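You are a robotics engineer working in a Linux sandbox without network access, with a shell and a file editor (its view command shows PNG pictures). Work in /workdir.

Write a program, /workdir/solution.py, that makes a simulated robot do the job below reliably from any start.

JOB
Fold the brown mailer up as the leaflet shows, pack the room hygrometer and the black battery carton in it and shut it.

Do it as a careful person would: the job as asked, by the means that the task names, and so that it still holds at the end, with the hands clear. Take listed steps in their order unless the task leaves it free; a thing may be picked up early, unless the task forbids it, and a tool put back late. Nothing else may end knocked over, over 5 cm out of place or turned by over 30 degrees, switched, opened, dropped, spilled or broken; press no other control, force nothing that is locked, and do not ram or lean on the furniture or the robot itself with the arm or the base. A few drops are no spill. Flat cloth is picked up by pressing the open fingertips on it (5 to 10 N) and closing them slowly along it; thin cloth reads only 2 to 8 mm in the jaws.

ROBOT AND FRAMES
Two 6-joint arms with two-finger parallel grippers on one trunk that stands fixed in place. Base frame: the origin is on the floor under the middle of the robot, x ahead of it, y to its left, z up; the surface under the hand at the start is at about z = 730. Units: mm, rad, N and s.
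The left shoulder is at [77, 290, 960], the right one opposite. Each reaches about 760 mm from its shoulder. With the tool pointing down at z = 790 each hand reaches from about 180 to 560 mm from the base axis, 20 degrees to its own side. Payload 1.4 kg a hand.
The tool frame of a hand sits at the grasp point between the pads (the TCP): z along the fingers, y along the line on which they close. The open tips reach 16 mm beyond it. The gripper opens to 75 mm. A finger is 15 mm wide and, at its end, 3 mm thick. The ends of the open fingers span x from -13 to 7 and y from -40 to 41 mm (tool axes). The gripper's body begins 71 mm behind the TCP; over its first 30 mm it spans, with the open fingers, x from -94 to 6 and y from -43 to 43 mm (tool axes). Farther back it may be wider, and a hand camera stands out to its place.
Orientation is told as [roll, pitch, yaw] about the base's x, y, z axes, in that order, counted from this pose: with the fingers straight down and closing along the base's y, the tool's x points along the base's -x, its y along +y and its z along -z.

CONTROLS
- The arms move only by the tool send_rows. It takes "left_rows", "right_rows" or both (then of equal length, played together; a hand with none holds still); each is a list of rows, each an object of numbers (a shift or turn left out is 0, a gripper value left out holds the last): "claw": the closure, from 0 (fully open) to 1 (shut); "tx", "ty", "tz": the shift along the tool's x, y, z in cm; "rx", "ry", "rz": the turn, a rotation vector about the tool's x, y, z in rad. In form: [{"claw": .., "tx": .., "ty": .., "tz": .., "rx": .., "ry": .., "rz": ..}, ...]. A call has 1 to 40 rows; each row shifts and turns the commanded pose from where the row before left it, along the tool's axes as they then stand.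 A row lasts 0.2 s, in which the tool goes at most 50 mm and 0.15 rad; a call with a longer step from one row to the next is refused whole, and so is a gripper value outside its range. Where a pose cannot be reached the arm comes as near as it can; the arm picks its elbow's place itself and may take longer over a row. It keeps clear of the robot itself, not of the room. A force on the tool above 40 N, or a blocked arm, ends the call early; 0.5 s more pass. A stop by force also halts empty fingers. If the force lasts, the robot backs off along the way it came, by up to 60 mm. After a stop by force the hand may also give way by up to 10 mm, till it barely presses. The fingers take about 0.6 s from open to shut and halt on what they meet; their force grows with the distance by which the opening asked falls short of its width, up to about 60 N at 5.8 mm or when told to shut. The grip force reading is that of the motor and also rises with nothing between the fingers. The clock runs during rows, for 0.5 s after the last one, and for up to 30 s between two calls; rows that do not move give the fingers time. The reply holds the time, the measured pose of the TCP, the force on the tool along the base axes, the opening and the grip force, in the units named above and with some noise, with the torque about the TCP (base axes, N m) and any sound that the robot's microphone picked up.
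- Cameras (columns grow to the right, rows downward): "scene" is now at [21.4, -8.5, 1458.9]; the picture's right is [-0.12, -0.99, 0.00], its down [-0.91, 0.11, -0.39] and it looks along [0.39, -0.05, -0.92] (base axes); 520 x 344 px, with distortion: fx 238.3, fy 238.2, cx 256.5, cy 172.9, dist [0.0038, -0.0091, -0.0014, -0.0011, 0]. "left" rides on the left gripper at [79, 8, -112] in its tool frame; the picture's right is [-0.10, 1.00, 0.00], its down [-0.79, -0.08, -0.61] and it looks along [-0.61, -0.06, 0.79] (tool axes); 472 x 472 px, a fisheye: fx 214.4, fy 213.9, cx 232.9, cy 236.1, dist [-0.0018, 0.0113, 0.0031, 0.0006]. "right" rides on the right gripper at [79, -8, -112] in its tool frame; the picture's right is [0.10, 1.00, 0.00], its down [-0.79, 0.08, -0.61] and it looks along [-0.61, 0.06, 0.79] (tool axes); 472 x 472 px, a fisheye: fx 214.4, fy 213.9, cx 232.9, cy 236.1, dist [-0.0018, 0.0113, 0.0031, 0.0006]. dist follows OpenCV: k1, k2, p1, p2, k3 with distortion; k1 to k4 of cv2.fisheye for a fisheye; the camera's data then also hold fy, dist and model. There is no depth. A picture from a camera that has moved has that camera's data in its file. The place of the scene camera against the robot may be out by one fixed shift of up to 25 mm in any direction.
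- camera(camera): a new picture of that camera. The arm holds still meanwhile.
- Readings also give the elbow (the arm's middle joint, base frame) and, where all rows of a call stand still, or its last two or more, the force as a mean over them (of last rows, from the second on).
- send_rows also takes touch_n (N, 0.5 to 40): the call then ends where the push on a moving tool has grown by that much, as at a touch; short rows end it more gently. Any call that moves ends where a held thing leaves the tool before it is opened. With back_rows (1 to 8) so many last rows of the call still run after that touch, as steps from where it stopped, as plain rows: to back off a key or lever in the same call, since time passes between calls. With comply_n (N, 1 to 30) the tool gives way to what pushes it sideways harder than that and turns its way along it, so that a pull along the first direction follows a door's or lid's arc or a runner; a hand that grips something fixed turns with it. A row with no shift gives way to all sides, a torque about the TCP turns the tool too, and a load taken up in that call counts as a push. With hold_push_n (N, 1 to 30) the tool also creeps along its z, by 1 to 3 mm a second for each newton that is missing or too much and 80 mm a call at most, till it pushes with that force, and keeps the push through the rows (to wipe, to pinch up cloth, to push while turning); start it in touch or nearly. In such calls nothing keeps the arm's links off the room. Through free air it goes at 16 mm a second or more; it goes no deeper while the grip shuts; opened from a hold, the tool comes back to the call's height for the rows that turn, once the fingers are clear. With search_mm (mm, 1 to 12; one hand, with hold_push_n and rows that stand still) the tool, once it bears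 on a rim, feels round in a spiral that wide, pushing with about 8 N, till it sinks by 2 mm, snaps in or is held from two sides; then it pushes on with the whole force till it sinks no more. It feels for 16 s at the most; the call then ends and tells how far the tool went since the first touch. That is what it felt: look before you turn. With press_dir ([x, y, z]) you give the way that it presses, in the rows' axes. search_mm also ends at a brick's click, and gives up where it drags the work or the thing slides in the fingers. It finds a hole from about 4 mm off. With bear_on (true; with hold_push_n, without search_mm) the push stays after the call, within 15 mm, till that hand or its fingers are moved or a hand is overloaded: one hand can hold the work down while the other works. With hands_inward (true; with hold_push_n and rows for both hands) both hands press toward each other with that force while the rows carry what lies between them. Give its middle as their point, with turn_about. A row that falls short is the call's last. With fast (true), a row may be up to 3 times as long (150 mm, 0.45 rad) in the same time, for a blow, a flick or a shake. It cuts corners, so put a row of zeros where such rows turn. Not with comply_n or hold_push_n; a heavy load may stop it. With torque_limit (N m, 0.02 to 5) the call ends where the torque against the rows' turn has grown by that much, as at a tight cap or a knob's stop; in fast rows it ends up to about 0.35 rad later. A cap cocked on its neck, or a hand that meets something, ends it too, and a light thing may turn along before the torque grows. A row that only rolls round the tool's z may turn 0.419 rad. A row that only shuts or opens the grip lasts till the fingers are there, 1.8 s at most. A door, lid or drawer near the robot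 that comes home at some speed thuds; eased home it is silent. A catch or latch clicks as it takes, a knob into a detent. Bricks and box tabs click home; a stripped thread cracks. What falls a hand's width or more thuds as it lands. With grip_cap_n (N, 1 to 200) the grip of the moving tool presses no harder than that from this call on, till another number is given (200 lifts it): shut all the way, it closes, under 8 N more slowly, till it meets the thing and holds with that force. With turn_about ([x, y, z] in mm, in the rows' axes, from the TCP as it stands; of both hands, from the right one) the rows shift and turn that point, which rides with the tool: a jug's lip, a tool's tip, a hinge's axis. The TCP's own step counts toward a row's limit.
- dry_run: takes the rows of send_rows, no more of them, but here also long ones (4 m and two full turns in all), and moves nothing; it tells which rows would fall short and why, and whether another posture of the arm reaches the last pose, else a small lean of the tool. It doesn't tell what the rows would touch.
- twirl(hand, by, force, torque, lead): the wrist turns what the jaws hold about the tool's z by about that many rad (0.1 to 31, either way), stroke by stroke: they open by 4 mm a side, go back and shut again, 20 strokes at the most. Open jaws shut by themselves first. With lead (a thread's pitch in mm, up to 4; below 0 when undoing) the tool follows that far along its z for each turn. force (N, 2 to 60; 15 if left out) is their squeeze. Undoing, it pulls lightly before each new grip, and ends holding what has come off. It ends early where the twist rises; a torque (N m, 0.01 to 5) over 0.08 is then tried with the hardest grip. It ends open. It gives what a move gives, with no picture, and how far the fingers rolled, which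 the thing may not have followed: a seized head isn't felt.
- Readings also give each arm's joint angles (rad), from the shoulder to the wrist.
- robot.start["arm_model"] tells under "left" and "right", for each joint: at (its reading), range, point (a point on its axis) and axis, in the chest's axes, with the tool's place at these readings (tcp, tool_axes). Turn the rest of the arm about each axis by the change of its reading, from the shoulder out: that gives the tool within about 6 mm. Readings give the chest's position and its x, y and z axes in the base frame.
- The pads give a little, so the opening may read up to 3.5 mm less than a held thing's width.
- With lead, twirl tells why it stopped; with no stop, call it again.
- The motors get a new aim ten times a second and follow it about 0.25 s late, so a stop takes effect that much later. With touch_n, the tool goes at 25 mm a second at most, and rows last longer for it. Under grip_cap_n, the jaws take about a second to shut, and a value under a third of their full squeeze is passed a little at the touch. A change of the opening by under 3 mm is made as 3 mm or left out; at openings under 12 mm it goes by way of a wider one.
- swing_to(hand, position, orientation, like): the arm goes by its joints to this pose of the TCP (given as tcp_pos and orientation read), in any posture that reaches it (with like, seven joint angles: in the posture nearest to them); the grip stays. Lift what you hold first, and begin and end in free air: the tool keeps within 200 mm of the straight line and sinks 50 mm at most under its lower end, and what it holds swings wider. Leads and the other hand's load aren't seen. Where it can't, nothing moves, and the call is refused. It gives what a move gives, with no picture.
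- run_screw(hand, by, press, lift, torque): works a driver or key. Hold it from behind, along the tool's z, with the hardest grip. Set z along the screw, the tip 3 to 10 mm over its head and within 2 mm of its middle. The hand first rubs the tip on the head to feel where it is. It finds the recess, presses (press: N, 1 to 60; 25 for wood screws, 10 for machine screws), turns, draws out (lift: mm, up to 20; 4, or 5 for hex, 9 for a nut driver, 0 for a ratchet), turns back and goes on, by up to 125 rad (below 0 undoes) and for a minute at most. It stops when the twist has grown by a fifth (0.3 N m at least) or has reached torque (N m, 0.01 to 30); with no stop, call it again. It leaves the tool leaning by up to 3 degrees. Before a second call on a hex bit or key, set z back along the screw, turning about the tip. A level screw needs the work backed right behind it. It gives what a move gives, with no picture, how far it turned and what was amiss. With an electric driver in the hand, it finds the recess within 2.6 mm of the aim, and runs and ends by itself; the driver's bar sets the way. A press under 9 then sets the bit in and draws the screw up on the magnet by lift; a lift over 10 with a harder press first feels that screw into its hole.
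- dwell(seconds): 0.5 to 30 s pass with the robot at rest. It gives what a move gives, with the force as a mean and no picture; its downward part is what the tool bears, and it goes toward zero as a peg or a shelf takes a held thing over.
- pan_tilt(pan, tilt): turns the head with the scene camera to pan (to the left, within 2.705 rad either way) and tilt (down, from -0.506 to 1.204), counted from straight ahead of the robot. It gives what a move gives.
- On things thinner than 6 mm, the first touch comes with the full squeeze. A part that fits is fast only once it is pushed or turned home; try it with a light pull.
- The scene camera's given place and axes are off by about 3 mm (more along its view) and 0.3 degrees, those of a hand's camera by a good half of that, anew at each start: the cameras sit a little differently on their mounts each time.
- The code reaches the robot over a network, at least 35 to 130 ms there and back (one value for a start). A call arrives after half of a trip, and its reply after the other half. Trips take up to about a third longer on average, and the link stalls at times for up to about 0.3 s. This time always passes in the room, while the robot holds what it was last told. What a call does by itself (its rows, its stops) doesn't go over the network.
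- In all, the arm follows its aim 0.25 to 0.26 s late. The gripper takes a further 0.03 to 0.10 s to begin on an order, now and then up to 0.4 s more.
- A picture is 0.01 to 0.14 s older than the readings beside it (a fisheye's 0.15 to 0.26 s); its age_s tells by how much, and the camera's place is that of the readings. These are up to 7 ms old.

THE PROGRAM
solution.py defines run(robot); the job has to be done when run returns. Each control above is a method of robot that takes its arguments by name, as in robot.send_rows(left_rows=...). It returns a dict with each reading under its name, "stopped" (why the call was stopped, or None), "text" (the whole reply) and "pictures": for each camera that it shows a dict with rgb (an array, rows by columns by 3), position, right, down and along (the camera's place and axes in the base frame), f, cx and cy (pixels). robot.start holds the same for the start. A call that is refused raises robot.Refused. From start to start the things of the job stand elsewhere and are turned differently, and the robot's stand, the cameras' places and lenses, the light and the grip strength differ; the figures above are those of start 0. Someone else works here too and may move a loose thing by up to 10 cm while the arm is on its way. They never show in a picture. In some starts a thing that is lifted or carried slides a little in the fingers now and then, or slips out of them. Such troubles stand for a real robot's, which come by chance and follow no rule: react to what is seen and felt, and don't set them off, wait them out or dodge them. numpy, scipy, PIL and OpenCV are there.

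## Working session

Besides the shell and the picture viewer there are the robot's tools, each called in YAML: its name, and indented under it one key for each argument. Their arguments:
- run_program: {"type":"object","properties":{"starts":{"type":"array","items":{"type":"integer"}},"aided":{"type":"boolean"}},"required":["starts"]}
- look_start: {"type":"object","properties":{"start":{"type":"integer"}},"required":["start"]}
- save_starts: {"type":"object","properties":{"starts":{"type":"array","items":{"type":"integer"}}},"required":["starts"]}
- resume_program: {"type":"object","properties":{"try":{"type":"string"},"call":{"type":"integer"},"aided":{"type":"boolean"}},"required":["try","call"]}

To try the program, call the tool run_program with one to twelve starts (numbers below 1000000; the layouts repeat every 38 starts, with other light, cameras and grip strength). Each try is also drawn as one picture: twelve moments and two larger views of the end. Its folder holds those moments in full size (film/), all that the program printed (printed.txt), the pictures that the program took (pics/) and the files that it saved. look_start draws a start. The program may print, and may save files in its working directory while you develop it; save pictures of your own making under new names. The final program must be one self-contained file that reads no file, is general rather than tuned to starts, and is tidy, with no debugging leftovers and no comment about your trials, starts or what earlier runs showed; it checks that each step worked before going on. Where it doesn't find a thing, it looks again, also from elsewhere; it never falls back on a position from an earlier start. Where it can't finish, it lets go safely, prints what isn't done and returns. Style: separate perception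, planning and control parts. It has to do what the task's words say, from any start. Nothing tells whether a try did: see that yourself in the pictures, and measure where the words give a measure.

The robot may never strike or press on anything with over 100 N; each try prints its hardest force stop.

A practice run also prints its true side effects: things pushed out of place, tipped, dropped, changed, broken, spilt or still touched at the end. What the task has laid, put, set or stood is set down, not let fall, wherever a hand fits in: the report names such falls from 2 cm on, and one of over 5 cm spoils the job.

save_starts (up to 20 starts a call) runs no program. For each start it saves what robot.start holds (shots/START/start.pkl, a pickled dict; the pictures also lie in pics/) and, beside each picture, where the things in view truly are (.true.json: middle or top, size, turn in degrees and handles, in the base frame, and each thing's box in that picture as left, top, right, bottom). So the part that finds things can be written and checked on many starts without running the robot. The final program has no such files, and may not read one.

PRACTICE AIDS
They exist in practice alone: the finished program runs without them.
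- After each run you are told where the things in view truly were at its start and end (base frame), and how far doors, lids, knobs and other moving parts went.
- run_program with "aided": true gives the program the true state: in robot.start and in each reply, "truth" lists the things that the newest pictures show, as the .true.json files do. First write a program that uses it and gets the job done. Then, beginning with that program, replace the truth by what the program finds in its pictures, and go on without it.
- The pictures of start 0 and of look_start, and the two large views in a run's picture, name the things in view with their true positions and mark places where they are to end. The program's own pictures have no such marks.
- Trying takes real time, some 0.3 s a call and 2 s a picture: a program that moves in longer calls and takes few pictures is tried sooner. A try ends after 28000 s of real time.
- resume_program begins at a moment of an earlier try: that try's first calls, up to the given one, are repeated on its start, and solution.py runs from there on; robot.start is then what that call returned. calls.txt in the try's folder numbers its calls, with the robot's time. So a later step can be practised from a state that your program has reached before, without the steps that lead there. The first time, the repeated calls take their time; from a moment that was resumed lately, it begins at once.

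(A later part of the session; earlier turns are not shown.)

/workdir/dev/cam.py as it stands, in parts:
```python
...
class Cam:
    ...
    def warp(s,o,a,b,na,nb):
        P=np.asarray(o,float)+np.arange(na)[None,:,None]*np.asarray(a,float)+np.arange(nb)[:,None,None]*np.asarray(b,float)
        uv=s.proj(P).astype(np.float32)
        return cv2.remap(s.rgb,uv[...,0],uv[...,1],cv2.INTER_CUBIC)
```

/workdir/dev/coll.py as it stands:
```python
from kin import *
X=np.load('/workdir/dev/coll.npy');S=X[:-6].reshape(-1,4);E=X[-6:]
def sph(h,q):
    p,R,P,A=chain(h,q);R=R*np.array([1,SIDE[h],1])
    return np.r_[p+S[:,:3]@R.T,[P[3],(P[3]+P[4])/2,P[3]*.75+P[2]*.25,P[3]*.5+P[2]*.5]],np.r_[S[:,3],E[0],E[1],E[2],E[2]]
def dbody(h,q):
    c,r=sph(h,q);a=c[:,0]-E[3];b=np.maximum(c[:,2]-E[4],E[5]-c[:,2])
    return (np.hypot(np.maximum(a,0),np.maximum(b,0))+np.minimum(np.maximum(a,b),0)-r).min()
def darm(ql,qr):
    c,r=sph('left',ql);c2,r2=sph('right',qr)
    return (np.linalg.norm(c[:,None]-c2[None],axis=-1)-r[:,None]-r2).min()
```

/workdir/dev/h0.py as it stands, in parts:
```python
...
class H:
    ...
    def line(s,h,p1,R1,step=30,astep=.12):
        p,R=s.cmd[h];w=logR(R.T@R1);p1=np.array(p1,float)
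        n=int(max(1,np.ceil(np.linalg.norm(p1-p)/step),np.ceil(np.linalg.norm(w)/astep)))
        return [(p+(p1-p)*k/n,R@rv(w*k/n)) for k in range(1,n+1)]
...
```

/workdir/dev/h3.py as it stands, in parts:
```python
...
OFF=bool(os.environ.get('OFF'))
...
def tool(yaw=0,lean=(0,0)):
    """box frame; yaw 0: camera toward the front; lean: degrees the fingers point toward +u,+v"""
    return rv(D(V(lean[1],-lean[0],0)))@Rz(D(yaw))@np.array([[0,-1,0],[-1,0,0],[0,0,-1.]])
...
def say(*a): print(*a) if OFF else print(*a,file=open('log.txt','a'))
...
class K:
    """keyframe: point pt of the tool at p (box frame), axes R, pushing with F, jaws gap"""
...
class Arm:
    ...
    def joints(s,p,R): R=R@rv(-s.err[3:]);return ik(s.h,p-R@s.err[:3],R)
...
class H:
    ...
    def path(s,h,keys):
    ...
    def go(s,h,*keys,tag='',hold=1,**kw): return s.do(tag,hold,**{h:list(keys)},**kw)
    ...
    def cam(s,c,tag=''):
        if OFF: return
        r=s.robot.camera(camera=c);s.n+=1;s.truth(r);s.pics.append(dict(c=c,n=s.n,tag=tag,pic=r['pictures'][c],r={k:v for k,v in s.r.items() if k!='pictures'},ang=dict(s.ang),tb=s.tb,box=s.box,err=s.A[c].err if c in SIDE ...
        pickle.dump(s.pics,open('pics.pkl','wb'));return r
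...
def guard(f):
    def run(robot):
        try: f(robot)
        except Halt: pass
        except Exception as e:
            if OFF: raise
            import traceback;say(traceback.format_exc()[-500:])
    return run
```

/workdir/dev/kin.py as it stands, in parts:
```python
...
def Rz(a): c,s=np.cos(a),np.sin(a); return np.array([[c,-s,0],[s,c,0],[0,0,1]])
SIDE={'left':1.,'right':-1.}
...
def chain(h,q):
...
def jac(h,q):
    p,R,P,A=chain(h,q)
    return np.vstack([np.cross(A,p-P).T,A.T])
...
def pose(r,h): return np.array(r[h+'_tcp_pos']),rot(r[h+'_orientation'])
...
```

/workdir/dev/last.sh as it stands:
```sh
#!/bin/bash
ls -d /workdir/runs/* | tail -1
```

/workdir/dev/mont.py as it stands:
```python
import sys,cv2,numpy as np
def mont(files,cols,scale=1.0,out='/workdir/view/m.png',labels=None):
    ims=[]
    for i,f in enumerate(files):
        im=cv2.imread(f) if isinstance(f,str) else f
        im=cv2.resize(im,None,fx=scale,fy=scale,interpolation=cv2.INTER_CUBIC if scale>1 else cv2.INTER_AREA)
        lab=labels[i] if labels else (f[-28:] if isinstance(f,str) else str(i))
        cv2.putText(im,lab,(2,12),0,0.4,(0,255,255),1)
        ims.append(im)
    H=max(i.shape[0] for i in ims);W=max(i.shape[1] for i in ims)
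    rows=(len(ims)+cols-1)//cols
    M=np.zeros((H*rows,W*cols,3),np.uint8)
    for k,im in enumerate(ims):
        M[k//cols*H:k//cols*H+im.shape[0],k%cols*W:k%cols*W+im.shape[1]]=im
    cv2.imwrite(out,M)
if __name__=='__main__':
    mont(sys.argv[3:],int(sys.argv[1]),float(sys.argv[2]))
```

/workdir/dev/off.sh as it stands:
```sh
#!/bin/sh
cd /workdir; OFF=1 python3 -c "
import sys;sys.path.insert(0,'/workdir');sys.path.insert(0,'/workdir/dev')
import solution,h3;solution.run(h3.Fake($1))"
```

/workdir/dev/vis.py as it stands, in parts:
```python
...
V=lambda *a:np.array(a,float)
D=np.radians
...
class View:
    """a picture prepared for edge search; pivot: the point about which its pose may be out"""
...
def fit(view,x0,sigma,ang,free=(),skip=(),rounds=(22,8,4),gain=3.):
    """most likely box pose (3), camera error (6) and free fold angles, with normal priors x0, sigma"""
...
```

run_program:
  starts: [24]
  aided: true

```text
start 24: the program ran to its end; ended at 47 s after 28 calls; force stops 0; side effects: pk box is still touched; picture: runs/027_start24/film.png
truly, at the start (base frame, mm): brown mailer middle [359.0, 28.0, 731.0], turned -87.0 degrees; room hygrometer middle [452.0, 359.0, 740.0], turned 58.0 degrees; brown mailer inside top [363.0, 28.0, 733.0], turned -87.0 degrees; black battery carton middle [382.0, -278.0, 738.0], turned 76.0 degrees; brown mailer left wall top middle [348.0, 202.0, 731.0], turned to 0.0 degrees (shut 90.0, open 0.0); brown mailer left outer wall middle [351.0, 167.0, 731.0], turned to 0.0 degrees (shut 90.0, open 0.0); brown mailer left inner wall middle [346.0, 236.0, 731.0], turned to 0.0 degrees (shut 90.0, open 0.0); brown mailer left front ear middle [254.0, 156.0, 731.0], turned to -0.0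 degrees (shut 90.0, open 0.0); brown mailer left back ear middle [447.0, 168.0, 731.0], turned to 0.0 degrees (shut 90.0, open 0.0); brown mailer right front ear middle [270.0, -113.0, 731.0], turned to -0.0 degrees (shut 90.0, open 0.0); brown mailer right wall top middle [369.0, -147.0, 731.0], turned to 0.0 degrees (shut 90.0, open 0.0); brown mailer right outer wall middle [367.0, -112.0, 731.0], turned to 0.0 degrees (shut 90.0, open 0.0); brown mailer right inner wall middle [371.0, -181.0, 731.0], turned to 0.0 degrees (shut 90.0, open 0.0); brown mailer right back ear middle [463.0, -101.0, 731.0], turned to 0.0 degrees (shut 90.0, open 0.0); brown mailer front wall middle [261.0, 22.0, 731.0], turned to 0.0 degrees (shut 90.0, open 0.0); brown mailer back wall middle [457.0, 34.0, 731.0], turned to -0.0 degrees (shut 90.0, open 0.0)
truly, at the end (base frame, mm): brown mailer middle [337.0, 32.0, 732.0], turned -85.0 degrees; room hygrometer middle [452.0, 359.0, 740.0], turned 58.0 degrees; brown mailer inside top [341.0, 32.0, 733.0], turned -85.0 degrees; black battery carton middle [382.0, -278.0, 738.0], turned 76.0 degrees; brown mailer front wall middle [240.0, 23.0, 732.0], turned to 0.0 degrees (shut 90.0, open 0.0); brown mailer left front ear middle [229.0, 158.0, 732.0], turned to 0.0 degrees (shut 90.0, open 0.0); brown mailer left outer wall middle [325.0, 171.0, 732.0], turned to 0.0 degrees (shut 90.0, open 0.0); brown mailer left wall top middle [321.0, 206.0, 732.0], turned to 0.0 degrees (shut 90.0, open 0.0); brown mailer right inner wall middle [356.0, -176.0, 732.0], turned to -0.0 degrees (shut 90.0, open 0.0); brown mailer left inner wall middle [318.0, 240.0, 732.0], turned to -0.0 degrees (shut 90.0, open 0.0); brown mailer right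 wall top middle [353.0, -142.0, 732.0], turned to -0.0 degrees (shut 90.0, open 0.0); brown mailer right front ear middle [253.0, -111.0, 732.0], turned to 0.0 degrees (shut 90.0, open 0.0); brown mailer back wall middle [435.0, 41.0, 732.0], turned to -0.0 degrees (shut 90.0, open 0.0); brown mailer left back ear middle [421.0, 175.0, 732.0], turned to 0.0 degrees (shut 90.0, open 0.0); brown mailer right outer wall middle [350.0, -107.0, 732.0], turned to 0.0 degrees (shut 90.0, open 0.0); brown mailer right back ear middle [446.0, -93.0, 732.0], turned to 0.0 degrees (shut 90.0, open 0.0)
truly, parts that move: brown mailer left wall top turns from 90 (shut) to 0 (open) degrees: 0 at the start, 0 to 0 on the way, 0 at the end; brown mailer left outer wall turns from 90 (shut) to 0 (open) degrees: 0 at the start, 0 to 0 on the way, 0 at the end; brown mailer left inner wall turns from 90 (shut) to 0 (open) degrees: 0 at the start, 0 to 0 on the way, -0 at the end; brown mailer left front ear turns from 90 (shut) to 0 (open) degrees: -0 at the start, -0 to -0 on the way, 0 at the end; brown mailer left back ear turns from 90 (shut) to 0 (open) degrees: 0 at the start, 0 to 0 on the way, 0 at the end; brown mailer right front ear turns from 90 (shut) to 0 (open) degrees: -0 at the start, -0 to -0 on the way, 0 at the end; brown mailer right wall top turns from 90 (shut) to 0 (open) degrees: 0 at the start, 0 to 0 on the way, -0 at the end; brown mailer right outer wall turns from 90 (shut) to 0 (open) degrees: 0 at the start, 0 to 0 on the way, 0 at the end
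```

```bash
cd /workdir; cat $(sh dev/last.sh)/log.txt
```

```text
0 look l  q0.52 n154 E-8,0,1/[-1.9 -5.6  2. ] tip -169,3,193 box0,0,1,y-0 
0 look r  q0.60 n158 E-1,-9,2/[3.9 3.6 1.2] tip 160,-60,221 box0,0,1,y-0 
2 front l -59,-64,39 e-4,-4,-4 r-1,0,0 F-0,1,2 g75 box0,0,1,y-0   
3 hover l -59,-64,14 e-4,-4,-3 r-1,1,0 F1,0,2 g75 box0,0,1,y-0   
4 look l  q0.41 n72 E-7,1,-2/[-5.7 -1.5  2.4] tip -62,-60,18 box-1,2,1,y-0 
6 press l -58,-61,5 e-3,-0,2 r0,1,-0 F-1,-2,25 g74 box-1,2,2,y-0   
   lean 2.0:-1.14 3.5:-1.11 5.0:-1.14 6.5:-1.20 8.0:-1.10 9.5:-1.15
12 look l  q0.46 n75 E-9,1,2/[-5.9 -1.4  3.5] tip -52,-60,5 box-1,2,2,y-0 
13 squeeze l -50,-34,1 e2,28,1 r5,1,-1 F-2,3,17 g0 box0,-3,2,y1   
14 lift15 l -49,-70,5 e4,29,-1 r7,0,-1 F-1,0,20 g0 box0,-3,2,y1   
15 lift30 l -46,-67,11 e7,32,5 r7,-1,-0 F-1,3,24 g0 box0,-3,2,y1   
16 lift46 l -43,-64,16 e9,35,10 r7,-2,1 F-0,7,25 g0 box0,-3,2,y1   
17 open l -51,-62,21 e4,-1,10 r-1,-0,1 F-0,-4,3 g74 box-5,-14,2,y2   
18 back l -54,-60,13 e1,1,2 r-0,-1,-0 F2,1,-1 g74 box-5,-14,2,y2   
19 look l  q0.46 n80 E-9,6,-0/[-4.2 -1.2  3.3] tip -55,-46,13 box-4,-7,2,y0  F~3(0)
20 press l -60,-55,3 e-5,5,-0 r2,2,0 F0,-0,22 g74 box-4,-7,1,y0   
== mark 20 
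21 squeeze l -60,-46,1 e-5,15,-2 r4,2,0 F1,2,20 g0 box-5,-10,2,y0   
22 lift15 l -55,-80,6 e1,18,-1 r4,1,-0 F-2,-1,20 g0 box-5,-10,2,y0   
23 lift30 l -52,-77,10 e4,20,3 r4,0,0 F-1,2,22 g0 box-5,-10,2,y0   
24 lift46 l -48,-73,14 e8,24,7 r5,-1,1 F-1,4,24 g0 box-5,-10,2,y0   
25 open l -52,-62,17 e3,-2,6 r-1,0,1 F-1,-3,3 g74 box-6,-11,2,y0   
26 back l -55,-60,12 e-0,1,1 r0,-0,0 F1,3,-2 g74 box-6,-12,2,y0   
27 look l  q0.45 n64 E-10,5,-1/[-4.2 -1.5  3. ] tip -54,-55,13 box-4,-7,2,y-1  F~3(0)
28 press l -57,-57,5 e-2,3,2 r1,1,0 F-1,-1,16 g74 box-4,-7,2,y-1   ["left hand out of reach, approached as far as the arm can: row 5 (row 5: the arm would meet the robot's body; s"]
```

```bash
cd /workdir; cat > solution.py <<'E'
import sys; sys.path.insert(0,'/workdir/dev')
from st3 import *
@guard
def run(robot):
    s=H(robot)
    for h in SIDE:
        s.A[h].err*=0
    for h,m in SIDE.items():
        s.go(OTHER[h],K((300*m,0,170),tool(30*m),joint=True))
        for p,yaw,ln in [((-50,0,60),0,(0,0)),((-50,0,60),-90,(0,0)),((-50,0,60),-90,(15,-40)),((-50,0,60),-90,(40,0)),((-100,120,60),-90,(40,20)),((-60,40,60),0,(40,0)),((-60,40,60),40,(0,30)),((-60,40,60),0,(-30,0)),((40,0,60),-45,(30,-20)),((-130,60,60),-120,(0,0)),((-100,0,160),-30,(20,0)),((-50,0,60),0,(0,0))]:
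            s.go(h,K(V(*p)*V(m,1,1),tool(yaw*m,(ln[0]*m,ln[1])),joint=True),hold=2);s.cam(h)
E
sh dev/off.sh "(359,28),-87"
```

```text
Traceback (most recent call last):
  File "<string>", line 3, in <module>
    import solution,h3;solution.run(h3.Fake((359,28),-87))
                       ~~~~~~~~~~~~^^^^^^^^^^^^^^^^^^^^^^^
  File "/workdir/dev/h3.py", line 134, in run
    try: f(robot)
         ~^^^^^^^
  File "/workdir/solution.py", line 11, in run
    s.go(h,K(V(*p)*V(m,1,1),tool(yaw*m,(ln[0]*m,ln[1])),joint=True),hold=2);s.cam(h)
    ~~~~^^^^^^^^^^^^^^^^^^^^^^^^^^^^^^^^^^^^^^^^^^^^^^^^^^^^^^^^^^^^^^^^^^^
  File "/workdir/dev/h3.py", line 93, in go
    def go(s,h,*keys,tag='',hold=1,**kw): return s.do(tag,hold,**{h:list(keys)},**kw)
                                                 ~~~~^^^^^^^^^^^^^^^^^^^^^^^^^^^^^^^^
  File "/workdir/dev/h3.py", line 84, in do
    rows=s.rows({h:s.path(h,k) for h,k in keys.items()},hold)
                   ~~~~~~^^^^^
  File "/workdir/dev/h3.py", line 66, in path
    q1=s.q(h,p1,R1,pt)
  File "/workdir/dev/h3.py", line 59, in q
    if margin(q)<0: raise Exception(f'unreach {h} {p} {None if q is None else np.round(q,2).tolist()}')
                    ^^^^^^^^^^^^^^^^^^^^^^^^^^^^^^^^^^^^^^^^^^^^^^^^^^^^^^^^^^^^^^^^^^^^^^^^^^^^^^^^^^^
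Exception: unreach left [-50.   0.  60.] [0.48, 1.16, 0.91, 1.59, 1.02, -1.19]
```

run_program:
  starts: [24]
  aided: true

```text
start 24: the program ran to its end; ended at 9 s after 5 calls; force stops 0; side effects: none; picture: runs/028_start24/film.png
truly, at the start (base frame, mm): brown mailer middle [359.0, 28.0, 731.0], turned -87.0 degrees; room hygrometer middle [452.0, 359.0, 740.0], turned 58.0 degrees; brown mailer inside top [363.0, 28.0, 733.0], turned -87.0 degrees; black battery carton middle [382.0, -278.0, 738.0], turned 76.0 degrees; brown mailer left wall top middle [348.0, 202.0, 731.0], turned to 0.0 degrees (shut 90.0, open 0.0); brown mailer left outer wall middle [351.0, 167.0, 731.0], turned to 0.0 degrees (shut 90.0, open 0.0); brown mailer left inner wall middle [346.0, 236.0, 731.0], turned to 0.0 degrees (shut 90.0, open 0.0); brown mailer left front ear middle [254.0, 156.0, 731.0], turned to -0.0 degrees (shut 90.0, open 0.0); brown mailer left back ear middle [447.0, 168.0, 731.0], turned to 0.0 degrees (shut 90.0, open 0.0); brown mailer right front ear middle [270.0, -113.0, 731.0], turned to -0.0 degrees (shut 90.0, open 0.0); brown mailer right wall top middle [369.0, -147.0, 731.0], turned to 0.0 degrees (shut 90.0, open 0.0); brown mailer right outer wall middle [367.0, -112.0, 731.0], turned to 0.0 degrees (shut 90.0, open 0.0); brown mailer right inner wall middle [371.0, -181.0, 731.0], turned to 0.0 degrees (shut 90.0, open 0.0); brown mailer right back ear middle [463.0, -101.0, 731.0], turned to 0.0 degrees (shut 90.0, open 0.0); brown mailer front wall middle [261.0, 22.0, 731.0], turned to 0.0 degrees (shut 90.0, open 0.0); brown mailer back wall middle [457.0, 34.0, 731.0], turned to -0.0 degrees (shut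 90.0, open 0.0)
truly, at the end (base frame, mm): brown mailer middle [359.0, 28.0, 731.0], turned -87.0 degrees; brown mailer inside top [363.0, 28.0, 733.0], turned -87.0 degrees; black battery carton middle [382.0, -278.0, 738.0], turned 76.0 degrees; brown mailer left outer wall middle [351.0, 167.0, 731.0], turned to 0.0 degrees (shut 90.0, open 0.0); brown mailer back wall middle [457.0, 34.0, 731.0], turned to -0.0 degrees (shut 90.0, open 0.0); brown mailer front wall middle [261.0, 22.0, 731.0], turned to 0.0 degrees (shut 90.0, open 0.0); brown mailer left back ear middle [447.0, 168.0, 731.0], turned to 0.0 degrees (shut 90.0, open 0.0); brown mailer left wall top middle [348.0, 202.0, 731.0], turned to 0.0 degrees (shut 90.0, open 0.0); brown mailer left front ear middle [254.0, 156.0, 731.0], turned to -0.0 degrees (shut 90.0, open 0.0); brown mailer left inner wall middle [346.0, 236.0, 731.0], turned to 0.0 degrees (shut 90.0, open 0.0); brown mailer right outer wall middle [367.0, -112.0, 731.0], turned to 0.0 degrees (shut 90.0, open 0.0); brown mailer right inner wall middle [371.0, -181.0, 731.0], turned to 0.0 degrees (shut 90.0, open 0.0); brown mailer lid middle [553.0, 39.0, 731.0], turned to 0.0 degrees (shut 90.0, open 0.0); brown mailer right back ear middle [463.0, -101.0, 731.0], turned to 0.0 degrees (shut 90.0, open 0.0); brown mailer right front ear middle [270.0, -113.0, 731.0], turned to -0.0 degrees (shut 90.0, open 0.0); brown mailer right wall top middle [369.0, -147.0, 731.0], turned to 0.0 degrees (shut 90.0, open 0.0)
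truly, parts that move: brown mailer left wall top turns from 90 (shut) to 0 (open) degrees: 0 at the start, 0 to 0 on the way, 0 at the end; brown mailer left outer wall turns from 90 (shut) to 0 (open) degrees: 0 at the start, 0 to 0 on the way, 0 at the end; brown mailer left inner wall turns from 90 (shut) to 0 (open) degrees: 0 at the start, 0 to 0 on the way, 0 at the end; brown mailer left front ear turns from 90 (shut) to 0 (open) degrees: -0 at the start, -0 to -0 on the way, -0 at the end; brown mailer left back ear turns from 90 (shut) to 0 (open) degrees: 0 at the start, 0 to 0 on the way, 0 at the end; brown mailer right front ear turns from 90 (shut) to 0 (open) degrees: -0 at the start, -0 to -0 on the way, -0 at the end; brown mailer right wall top turns from 90 (shut) to 0 (open) degrees: 0 at the start, 0 to 0 on the way, 0 at the end; brown mailer right outer wall turns from 90 (shut) to 0 (open) degrees: 0 at the start, 0 to 0 on the way, 0 at the end
```

```bash
cd /workdir; cat $(sh dev/last.sh)/log.txt; cat > dev/t10.py <<'E'
import pickle,sys,glob
from vis import *
np.set_printoptions(precision=1,suppress=True,linewidth=160)
L=pickle.load(open(glob.glob(f'/workdir/runs/{int(sys.argv[1]):03d}_*')[0]+'/pics.pkl','rb'));out=[]
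for l in L:
    h=l['c'];r=l['r'];v=View(l['pic'],pose(r,h)[0]);tb=l['tb']
    x,q,cov,_=fit(v,V(*tb['centre'][:2],D(tb['yaw']),0,0,0,0,0,0),V(.01,.01,.0001,7,7,6,.06,.06,.06),{},rounds=(34,20,10,6,4))
    qq=joints(r,h);p,R,P,A=chain(h,qq);R1=Rz(-SIDE[h]*qq[0])
    print(h[0],'%.2f'%q,len(_[0]),qq,'dp1',R1.T@x[3:6],'dpt',R.T@x[3:6],'dw',np.degrees(np.linalg.solve(A[3:].T,x[6:9])),'dRt',np.degrees(R.T@x[6:9]));out.append((h,qq,x[3:9],q))
pickle.dump(out,open(f'/workdir/dev/err{sys.argv[1]}.pkl','wb'))
E
cd dev; python3 t10.py 28
```

```text
0 look l  q0.52 n154 E-8,0,1/[-1.9 -5.6  2. ] tip -169,3,193 box0,0,1,y-0 
0 look r  q0.60 n158 E-1,-9,2/[3.9 3.6 1.2] tip 160,-60,221 box0,0,1,y-0 
, in do
    rows=s.rows({h:s.path(h,k) for h,k in keys.items()},hold)
                   ~~~~~~^^^^^
  File "/workdir/dev/h3.py", line 66, in path
    q1=s.q(h,p1,R1,pt)
  File "/workdir/dev/h3.py", line 59, in q
    if margin(q)<0: raise Exception(f'unreach {h} {p} {None if q is None else np.round(q,2).tolist()}')
                    ^^^^^^^^^^^^^^^^^^^^^^^^^^^^^^^^^^^^^^^^^^^^^^^^^^^^^^^^^^^^^^^^^^^^^^^^^^^^^^^^^^^
Exception: unreach left [-50.   0.  60.] [0.48, 1.16, 0.91, 1.59, 1.01, -1.19]

l 0.53 124 [0.6 0.7 1.6 0.8 1.6 0.6] dp1 [ 7.6 -0.2 -1.2] dpt [-6.  -4.6  1.1] dw [-4.7  4.3 -2.3] dRt [-0.7 -6.4  2.3]
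l 0.47 97 [ 0.7  0.7  1.7  0.8  1.6 -0.8] dp1 [11.6 -7.1  3.2] dpt [-13.2   3.2  -3.2] dw [-4.8  3.5 -1.6] dRt [-5.9 -1.   1.6]
```

```bash
cd /workdir; sed -i 's/(15,-40)/(15,-28)/' solution.py; sed -i "s/joint=True),hold=2)/joint=True),hold=2,tag='p')/" solution.py; sh dev/off.sh "(359,28),-87" 2>&1 | tail -8
```

```text
  File "/workdir/dev/h3.py", line 59, in q
    if margin(q)<0: raise Exception(f'unreach {h} {p} {None if q is None else np.round(q,2).tolist()}')
                    ^^^^^^^^^^^^^^^^^^^^^^^^^^^^^^^^^^^^^^^^^^^^^^^^^^^^^^^^^^^^^^^^^^^^^^^^^^^^^^^^^^^
Exception: unreach right [60. 40. 60.] None
p clear 105,188,18 -50,0,60
p clear 103,106,-0 -60,40,60
p clear 153,118,7 40,-0,60
p clear 162,116,12 50,0,60
```

```bash
cd /workdir; sed -i 's/((-60,40,60),0,(-30,0))/((-90,0,60),0,(-20,0))/' solution.py; python3 - <<'E'
s=open('dev/h3.py').read()
s=s.replace("""            if OFF: raise
            import traceback;say(traceback.format_exc()[-500:])""","""            import traceback;say('EXC',repr(e),[f'{f.name}:{f.lineno}' for f in traceback.extract_tb(e.__traceback__)[1:]])""")
open('dev/h3.py','w').write(s)
E
sh dev/off.sh "(359,28),-87" 2>&1 | tail -8
```

```text
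p clear 105,188,18 -50,0,60
p clear 162,116,12 50,0,60
```

run_program:
  starts: [24]
  aided: true

```text
start 24: the program ran to its end; ended at 78 s after 50 calls; force stops 0; side effects: none; picture: runs/029_start24/film.png
truly, at the start (base frame, mm): brown mailer middle [359.0, 28.0, 731.0], turned -87.0 degrees; room hygrometer middle [452.0, 359.0, 740.0], turned 58.0 degrees; brown mailer inside top [363.0, 28.0, 733.0], turned -87.0 degrees; black battery carton middle [382.0, -278.0, 738.0], turned 76.0 degrees; brown mailer left wall top middle [348.0, 202.0, 731.0], turned to 0.0 degrees (shut 90.0, open 0.0); brown mailer left outer wall middle [351.0, 167.0, 731.0], turned to 0.0 degrees (shut 90.0, open 0.0); brown mailer left inner wall middle [346.0, 236.0, 731.0], turned to 0.0 degrees (shut 90.0, open 0.0); brown mailer left front ear middle [254.0, 156.0, 731.0], turned to -0.0 degrees (shut 90.0, open 0.0); brown mailer left back ear middle [447.0, 168.0, 731.0], turned to 0.0 degrees (shut 90.0, open 0.0); brown mailer right front ear middle [270.0, -113.0, 731.0], turned to -0.0 degrees (shut 90.0, open 0.0); brown mailer right wall top middle [369.0, -147.0, 731.0], turned to 0.0 degrees (shut 90.0, open 0.0); brown mailer right outer wall middle [367.0, -112.0, 731.0], turned to 0.0 degrees (shut 90.0, open 0.0); brown mailer right inner wall middle [371.0, -181.0, 731.0], turned to 0.0 degrees (shut 90.0, open 0.0); brown mailer right back ear middle [463.0, -101.0, 731.0], turned to 0.0 degrees (shut 90.0, open 0.0); brown mailer front wall middle [261.0, 22.0, 731.0], turned to 0.0 degrees (shut 90.0, open 0.0); brown mailer back wall middle [457.0, 34.0, 731.0], turned to -0.0 degrees (shut 90.0, open 0.0)
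truly, at the end (base frame, mm): brown mailer middle [359.0, 28.0, 731.0], turned -87.0 degrees; room hygrometer middle [452.0, 359.0, 740.0], turned 58.0 degrees; brown mailer inside top [363.0, 28.0, 733.0], turned -87.0 degrees; black battery carton middle [382.0, -278.0, 738.0], turned 76.0 degrees; brown mailer right outer wall middle [367.0, -112.0, 731.0], turned to 0.0 degrees (shut 90.0, open 0.0); brown mailer right wall top middle [369.0, -147.0, 731.0], turned to 0.0 degrees (shut 90.0, open 0.0); brown mailer back wall middle [457.0, 34.0, 731.0], turned to -0.0 degrees (shut 90.0, open 0.0); brown mailer right back ear middle [463.0, -101.0, 731.0], turned to 0.0 degrees (shut 90.0, open 0.0); brown mailer front wall middle [261.0, 22.0, 731.0], turned to 0.0 degrees (shut 90.0, open 0.0); brown mailer right front ear middle [270.0, -113.0, 731.0], turned to -0.0 degrees (shut 90.0, open 0.0); brown mailer right inner wall middle [371.0, -181.0, 731.0], turned to 0.0 degrees (shut 90.0, open 0.0); brown mailer right lid wing middle [562.0, -81.0, 731.0], turned to 0.0 degrees (shut 90.0, open 0.0); brown mailer left inner wall middle [346.0, 236.0, 731.0], turned to 0.0 degrees (shut 90.0, open 0.0); brown mailer lid middle [553.0, 39.0, 731.0], turned to 0.0 degrees (shut 90.0, open 0.0); brown mailer left outer wall middle [351.0, 167.0, 731.0], turned to 0.0 degrees (shut 90.0, open 0.0); brown mailer left wall top middle [348.0, 202.0, 731.0], turned to 0.0 degrees (shut 90.0, open 0.0)
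truly, parts that move: brown mailer left wall top turns from 90 (shut) to 0 (open) degrees: 0 at the start, 0 to 0 on the way, 0 at the end; brown mailer left outer wall turns from 90 (shut) to 0 (open) degrees: 0 at the start, 0 to 0 on the way, 0 at the end; brown mailer left inner wall turns from 90 (shut) to 0 (open) degrees: 0 at the start, 0 to 0 on the way, 0 at the end; brown mailer left front ear turns from 90 (shut) to 0 (open) degrees: -0 at the start, -0 to -0 on the way, -0 at the end; brown mailer left back ear turns from 90 (shut) to 0 (open) degrees: 0 at the start, 0 to 0 on the way, 0 at the end; brown mailer right front ear turns from 90 (shut) to 0 (open) degrees: -0 at the start, -0 to -0 on the way, -0 at the end; brown mailer right wall top turns from 90 (shut) to 0 (open) degrees: 0 at the start, 0 to 0 on the way, 0 at the end; brown mailer right outer wall turns from 90 (shut) to 0 (open) degrees: 0 at the start, 0 to 0 on the way, 0 at the end
```

```bash
cd /workdir; cut -c1-60 $(sh dev/last.sh)/log.txt | awk 'NR>2 && NR%3==0'; cd dev; python3 t10.py 29
```

```text
2 p l -48,-1,60 e2,-1,0 r-0,0,-0 F-2,-3,1 g75 box0,0,1,y-0  
8 p l -51,-3,59 e-1,-3,-1 r-0,0,-0 F2,2,-0 g75 box0,0,1,y-0 
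14 p l -62,38,59 e-2,-2,-1 r-0,0,-0 F1,2,-1 g75 box0,0,1,y-0
20 p l -130,59,60 e-0,-1,-0 r-0,0,0 F2,3,0 g75 box0,0,1,y-0 
27 p r 50,-0,58 e-0,-0,-2 r0,0,1 F2,-4,0 g75 box0,0,1,y-0   
33 p r 51,-3,56 e1,-3,-4 r-0,-0,0 F-2,2,-1 g75 box0,0,1,y-0 
39 p r 61,38,57 e1,-2,-3 r-1,-0,0 F-2,3,-2 g75 box0,0,1,y-0 
45 p r 130,57,56 e-0,-3,-4 r-1,-0,-0 F-2,4,-0 g75 box0,0,1,y
l 0.54 125 [0.6 0.7 1.6 0.8 1.6 0.6] dp1 [ 7.3 -0.9 -1.3] dpt [-5.4 -5.   1.3] dw [-4.7  4.3 -2.3] dRt [-0.7 -6.3  2.3]
l 0.48 94 [ 0.7  0.7  1.7  0.8  1.6 -0.8] dp1 [11.7 -7.2  2.9] dpt [-13.3   3.1  -3. ] dw [-4.9  3.4 -1.6] dRt [-5.9 -1.   1.7]
l 0.51 81 [ 0.5  0.9  1.3  1.2  1.1 -1.1] dp1 [ 8.1 -8.3 -6.6] dpt [-9.5  5.9  7.3] dw [-4.7  4.2 -2. ] dRt [-5.6  1.8  4.2]
l 0.52 101 [ 0.4  0.4  2.2  0.2  1.  -1. ] dp1 [ 5.9 -7.3  6.8] dpt [-11.5   1.7   0.7] dw [-3.8  3.2 -2.1] dRt [-4.4  0.8  4.2]
l 0.48 102 [ 0.2  0.5  2.1 -0.1  1.  -1.1] dp1 [ 1.6 -7.9 11.7] dpt [-13.6   1.8  -3.6] dw [-3.9  2.4 -1.3] dRt [-4.1  0.6  3.3]
l 0.49 113 [0.2 0.6 1.9 0.4 0.9 0.4] dp1 [ 3.6 -3.8 -3.7] dpt [-2.3 -1.2  5.8] dw [-3.7  3.7 -2.6] dRt [-2.4 -4.   4.8]
l 0.52 112 [0.6 0.4 2.2 0.1 1.9 1.3] dp1 [-1.5  2.8 10.8] dpt [-6.5 -1.3 -9.1] dw [-5.4  2.6 -3.1] dRt [ 4.2 -4.   1.5]
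l 0.48 81 [0.6 0.8 1.5 1.1 1.8 0.7] dp1 [ 9.7 -1.1 -1.4] dpt [-6.9 -6.9 -1. ] dw [-6.3  5.  -1.9] dRt [ 0.1 -7.9  0.2]
l 0.52 77 [ 0.6  0.9  1.3  0.9  0.9 -0.2] dp1 [  8.7 -11.8  -6.8] dpt [-9.2 -4.  12.6] dw [-3.5  4.7 -2. ] dRt [-5.1 -2.1  4.1]
l 0.53 77 [ 0.5  0.6  1.8  0.8  1.6 -1.5] dp1 [  7.5 -12.    5.1] dpt [-12.2   7.1  -5.2] dw [-4.4  3.1 -1.9] dRt [-4.5  3.   1.9]
l 0.51 135 [ 0.4  0.3  1.8  0.9  1.3 -0.1] dp1 [ 8.1 -2.  -1.9] dpt [-7.8 -0.4  3.5] dw [-4.2  3.5 -2.4] dRt [-3.8 -3.7  3.7]
l 0.53 125 [0.6 0.7 1.6 0.8 1.6 0.6] dp1 [ 7.7 -1.3 -0.9] dpt [-5.6 -5.5  0.9] dw [-4.7  4.1 -2.4] dRt [-0.6 -6.2  2.4]
r 0.53 121 [0.7 0.8 1.4 0.9 1.6 0.6] dp1 [ -6.7 -12.6  -2.7] dpt [ -1.8 -14.2   2.7] dw [5.3 1.5 0.9] dRt [4.3 3.4 0.9]
r 0.54 109 [ 0.8  0.8  1.4  0.9  1.6 -0.8] dp1 [ -9.4 -17.4  -3. ] dpt [19.  -5.5  3.1] dw [5.5 0.7 1.6] dRt [-3.5  4.4  1.5]
r 0.56 109 [ 0.6  1.1  0.9  1.4  1.1 -1.1] dp1 [ -6.1 -13.2   0.9] dpt [13.6 -0.4 -5.4] dw [5.2 1.7 1.2] dRt [-3.3  3.7  3.6]
r 0.53 130 [ 0.6  0.5  2.   0.2  1.  -0.9] dp1 [ -6.4 -11.2 -13.7] dpt [18.7 -0.   2.3] dw [6.1 1.4 0.6] dRt [-3.3  4.1  4. ]
r 0.56 113 [ 0.4  0.6  2.  -0.   1.1 -1.1] dp1 [ -3.   -7.5 -17.8] dpt [17.4  5.   7.5] dw [5.9 1.2 1. ] dRt [-3.9  3.6  3.8]
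r 0.51 123 [0.4 0.8 1.7 0.4 0.9 0.4] dp1 [-1.5 -5.5 -6.8] dpt [-0.3 -8.7  1.6] dw [5.7 1.8 0.5] dRt [3.4 3.5 3.9]
r 0.56 108 [0.7 0.5 2.  0.2 1.9 1.3] dp1 [ -7.2 -13.2 -14.6] dpt [ -5.5 -14.8  13.8] dw [5.7 1.1 0.9] dRt [ 5.6  0.6 -0.8]
r 0.55 117 [0.7 1.  1.2 1.2 1.8 0.7] dp1 [ -5.6 -15.2   1.7] dpt [ -5.1 -15.1   3.7] dw [5.2 1.4 1.7] dRt [4.3 2.9 0.4]
r 0.51 96 [ 0.7  1.1  1.   1.1  1.  -0.2] dp1 [ -6.3 -10.9  -3.8] dpt [ 8.  -9.9 -3.4] dw [5.9 1.8 1.1] dRt [1.  5.  4.5]
r 0.55 93 [ 0.6  0.7  1.6  0.9  1.6 -1.5] dp1 [ -7.3 -11.   -5.8] dpt [11.3  6.8  5.8] dw [5.6 0.8 1.3] dRt [-5.6  1.   1.3]
r 0.58 148 [ 0.5  0.5  1.6  1.   1.3 -0.1] dp1 [-5.5 -8.2 -7.1] dpt [ 7.  -9.4  3.4] dw [5.4 1.5 0.4] dRt [1.2 5.2 2.1]
r 0.53 120 [0.7 0.8 1.4 0.9 1.6 0.6] dp1 [ -6.6 -12.9  -2.7] dpt [ -2.1 -14.3   2.7] dw [5.2 1.5 1.1] dRt [4.2 3.4 1.1]
```

```bash
cd /workdir/dev; cat > t11.py <<'E'
import pickle
from vis import *
np.set_printoptions(precision=1,suppress=True,linewidth=160)
L=pickle.load(open('err29.pkl','rb'));W=V(1,1,1,150,150,150)
sk=lambda v:np.array([[0,-v[2],v[1]],[v[2],0,-v[0]],[-v[1],v[0],0]])
def basis(h,q,m):
    p,R,P,A=chain(h,q);J=jac(h,q);B=[J*np.pi/180];Z=np.zeros((3,3))
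    if 't' in m: B.append(np.r_[R,Z])
    if 'r' in m: B.append(np.r_[Z,R][:,:2]*np.pi/180)
    if 'b' in m: B.append(np.r_[np.eye(3),Z])
    if 'g' in m:
        c=p-R@V(30,0,110);tau=np.cross(A,c-P)@V(0,0,-1)/200;B.append((J*tau)[:,1:5]*np.pi/180)
    return np.hstack(B)
for m in ('','t','b','g','tb','trb','tg','trbg'):
  for h in SIDE:
    X=np.vstack([basis(h,q,m)*W[:,None] for hh,q,e,_ in L if hh==h]);y=np.hstack([e*W for hh,q,e,_ in L if hh==h])
    th=np.linalg.solve(X.T@X+np.eye(X.shape[1])*.02,X.T@y);r=(y-X@th).reshape(-1,6)
    print(m.ljust(4),h[0],'rms',r.std(0)[:3],np.degrees(r.std(0)[3:]/150),'th',th)
E
python3 t11.py
```

```text
     l rms [2.2 4.3 1.9] [0.4 0.5 0.4] th [ 2.3 -2.8  3.9 -6.2  3.8  0.2]
     r rms [3.4 2.6 2.7] [0.4 0.5 0.4] th [-1.1  3.4 -4.6  6.5  1.3  0.2]
t    l rms [1.3 1.7 1.6] [0.4 0.5 0.4] th [ 2.5 -3.1  4.7 -6.5  3.9  0.4 -5.3  2.1 -0.4]
t    r rms [3.4 2.4 2.7] [0.4 0.5 0.4] th [-1.1  3.2 -4.4  6.5  1.3  0.1 -1.4  0.1  0.6]
b    l rms [2.1 4.1 1. ] [0.4 0.5 0.4] th [ 1.5 -1.4  4.1 -7.4  3.8 -0.7 -3.5 -5.1  9.6]
b    r rms [0.9 0.8 0.9] [0.3 0.4 0.3] th [ 0.4 -0.3  1.1  4.7  1.4  1.4 21.5  1.4 -4.2]
g    l rms [2.1 4.3 1. ] [0.4 0.4 0.4] th [ 2.3 -5.2  4.4 -6.   3.7  0.1  1.3 -0.6  2.2  3.2]
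g    r rms [1.8 2.4 1.4] [0.8 0.4 0.4] th [-1.1  7.1 -6.7  6.8  1.5  0.1 -1.7  1.5  1.9 -4.1]
tb   l rms [0.7 1.7 1.1] [0.4 0.5 0.4] th [ 1.9 -1.9  2.8 -5.8  3.9 -0.2 -5.7  2.   0.3 -7.9 -0.3  1.8]
tb   r rms [0.8 0.7 0.8] [0.3 0.4 0.3] th [ 0.3 -0.4  1.3  4.5  1.3  1.4  0.5 -0.1  1.1 21.8  2.  -2.4]
trb  l rms [0.7 1.7 1. ] [0.3 0.4 0.5] th [ 2.  -1.7  2.7 -5.7  3.9 -0.1 -5.7  2.   0.  -0.1 -0.4 -7.1  0.1  2.5]
trb  r rms [0.8 0.7 0.8] [0.3 0.3 0.3] th [ 0.3 -0.3  1.3  4.5  1.3  1.4  0.5 -0.2  1.   0.1 -0.1 22.1  1.8 -2.2]
tg   l rms [1.1 1.8 0.7] [0.4 0.4 0.4] th [ 2.4 -6.4  5.  -5.8  3.7  0.2 -4.7  1.9  3.   1.5 -0.5  2.3  4.2]
tg   r rms [1.8 2.3 1.3] [0.7 0.4 0.4] th [-1.1  6.5 -6.6  6.9  1.5  0.1 -0.7 -0.4  1.8 -1.6  1.5  2.3 -3.2]
trbg l rms [0.8 1.6 0.5] [0.3 0.3 0.4] th [ 1.9 -3.3  1.8 -5.1  3.7 -0.3 -5.1  2.   3.  -0.1 -0.4 -8.   0.3  3.   0.8  0.5  2.1  1.9]
trbg r rms [0.8 0.8 0.8] [0.1 0.2 0.3] th [ 0.3  0.7  0.2  4.2  1.2  1.4  1.1 -0.1  3.6  0.  -0.  21.2  1.1  2.7 -0.3  0.8  0.9  3.1]
```

```bash
cd /workdir/dev; cat > t12.py <<'E'
import pickle
from vis import *
from mont import mont
np.set_printoptions(precision=1,suppress=True,linewidth=160)
ims=[];lab=[]
for s in (0,1,2,3,4,5,24,33):
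    d=pickle.load(open(f'/workdir/shots/{s}/start.pkl','rb'))
    for h in SIDE:
        C=Cam(d['pictures'][h]);p,R=pose(d,h)
        if s==0 or s==24: print(R.T@(C.p-p),d[h+'_finger_gap'])
        row=[]
        for y in (-37.5,37.5):
            im=C.warp(p+R@[22,y-12,16],R@[0,.125,0],R@[-.125,0,0],192,320)[...,::-1].copy()
            cv2.line(im,(96,0),(96,320),(0,255,0),1);cv2.line(im,(0,120),(192,120),(0,255,0),1);row.append(im)
        ims.append(np.hstack(row));lab.append(f'{s}{h}')
mont(ims,4,.8,labels=lab)
E
python3 t12.py
```

```text
[  79.     6.6 -113. ] 75.0
[  77.6   -8.3 -113.1] 75.0
[  79.3    6.9 -113. ] 74.9
[  78.3   -8.2 -113. ] 74.9
```

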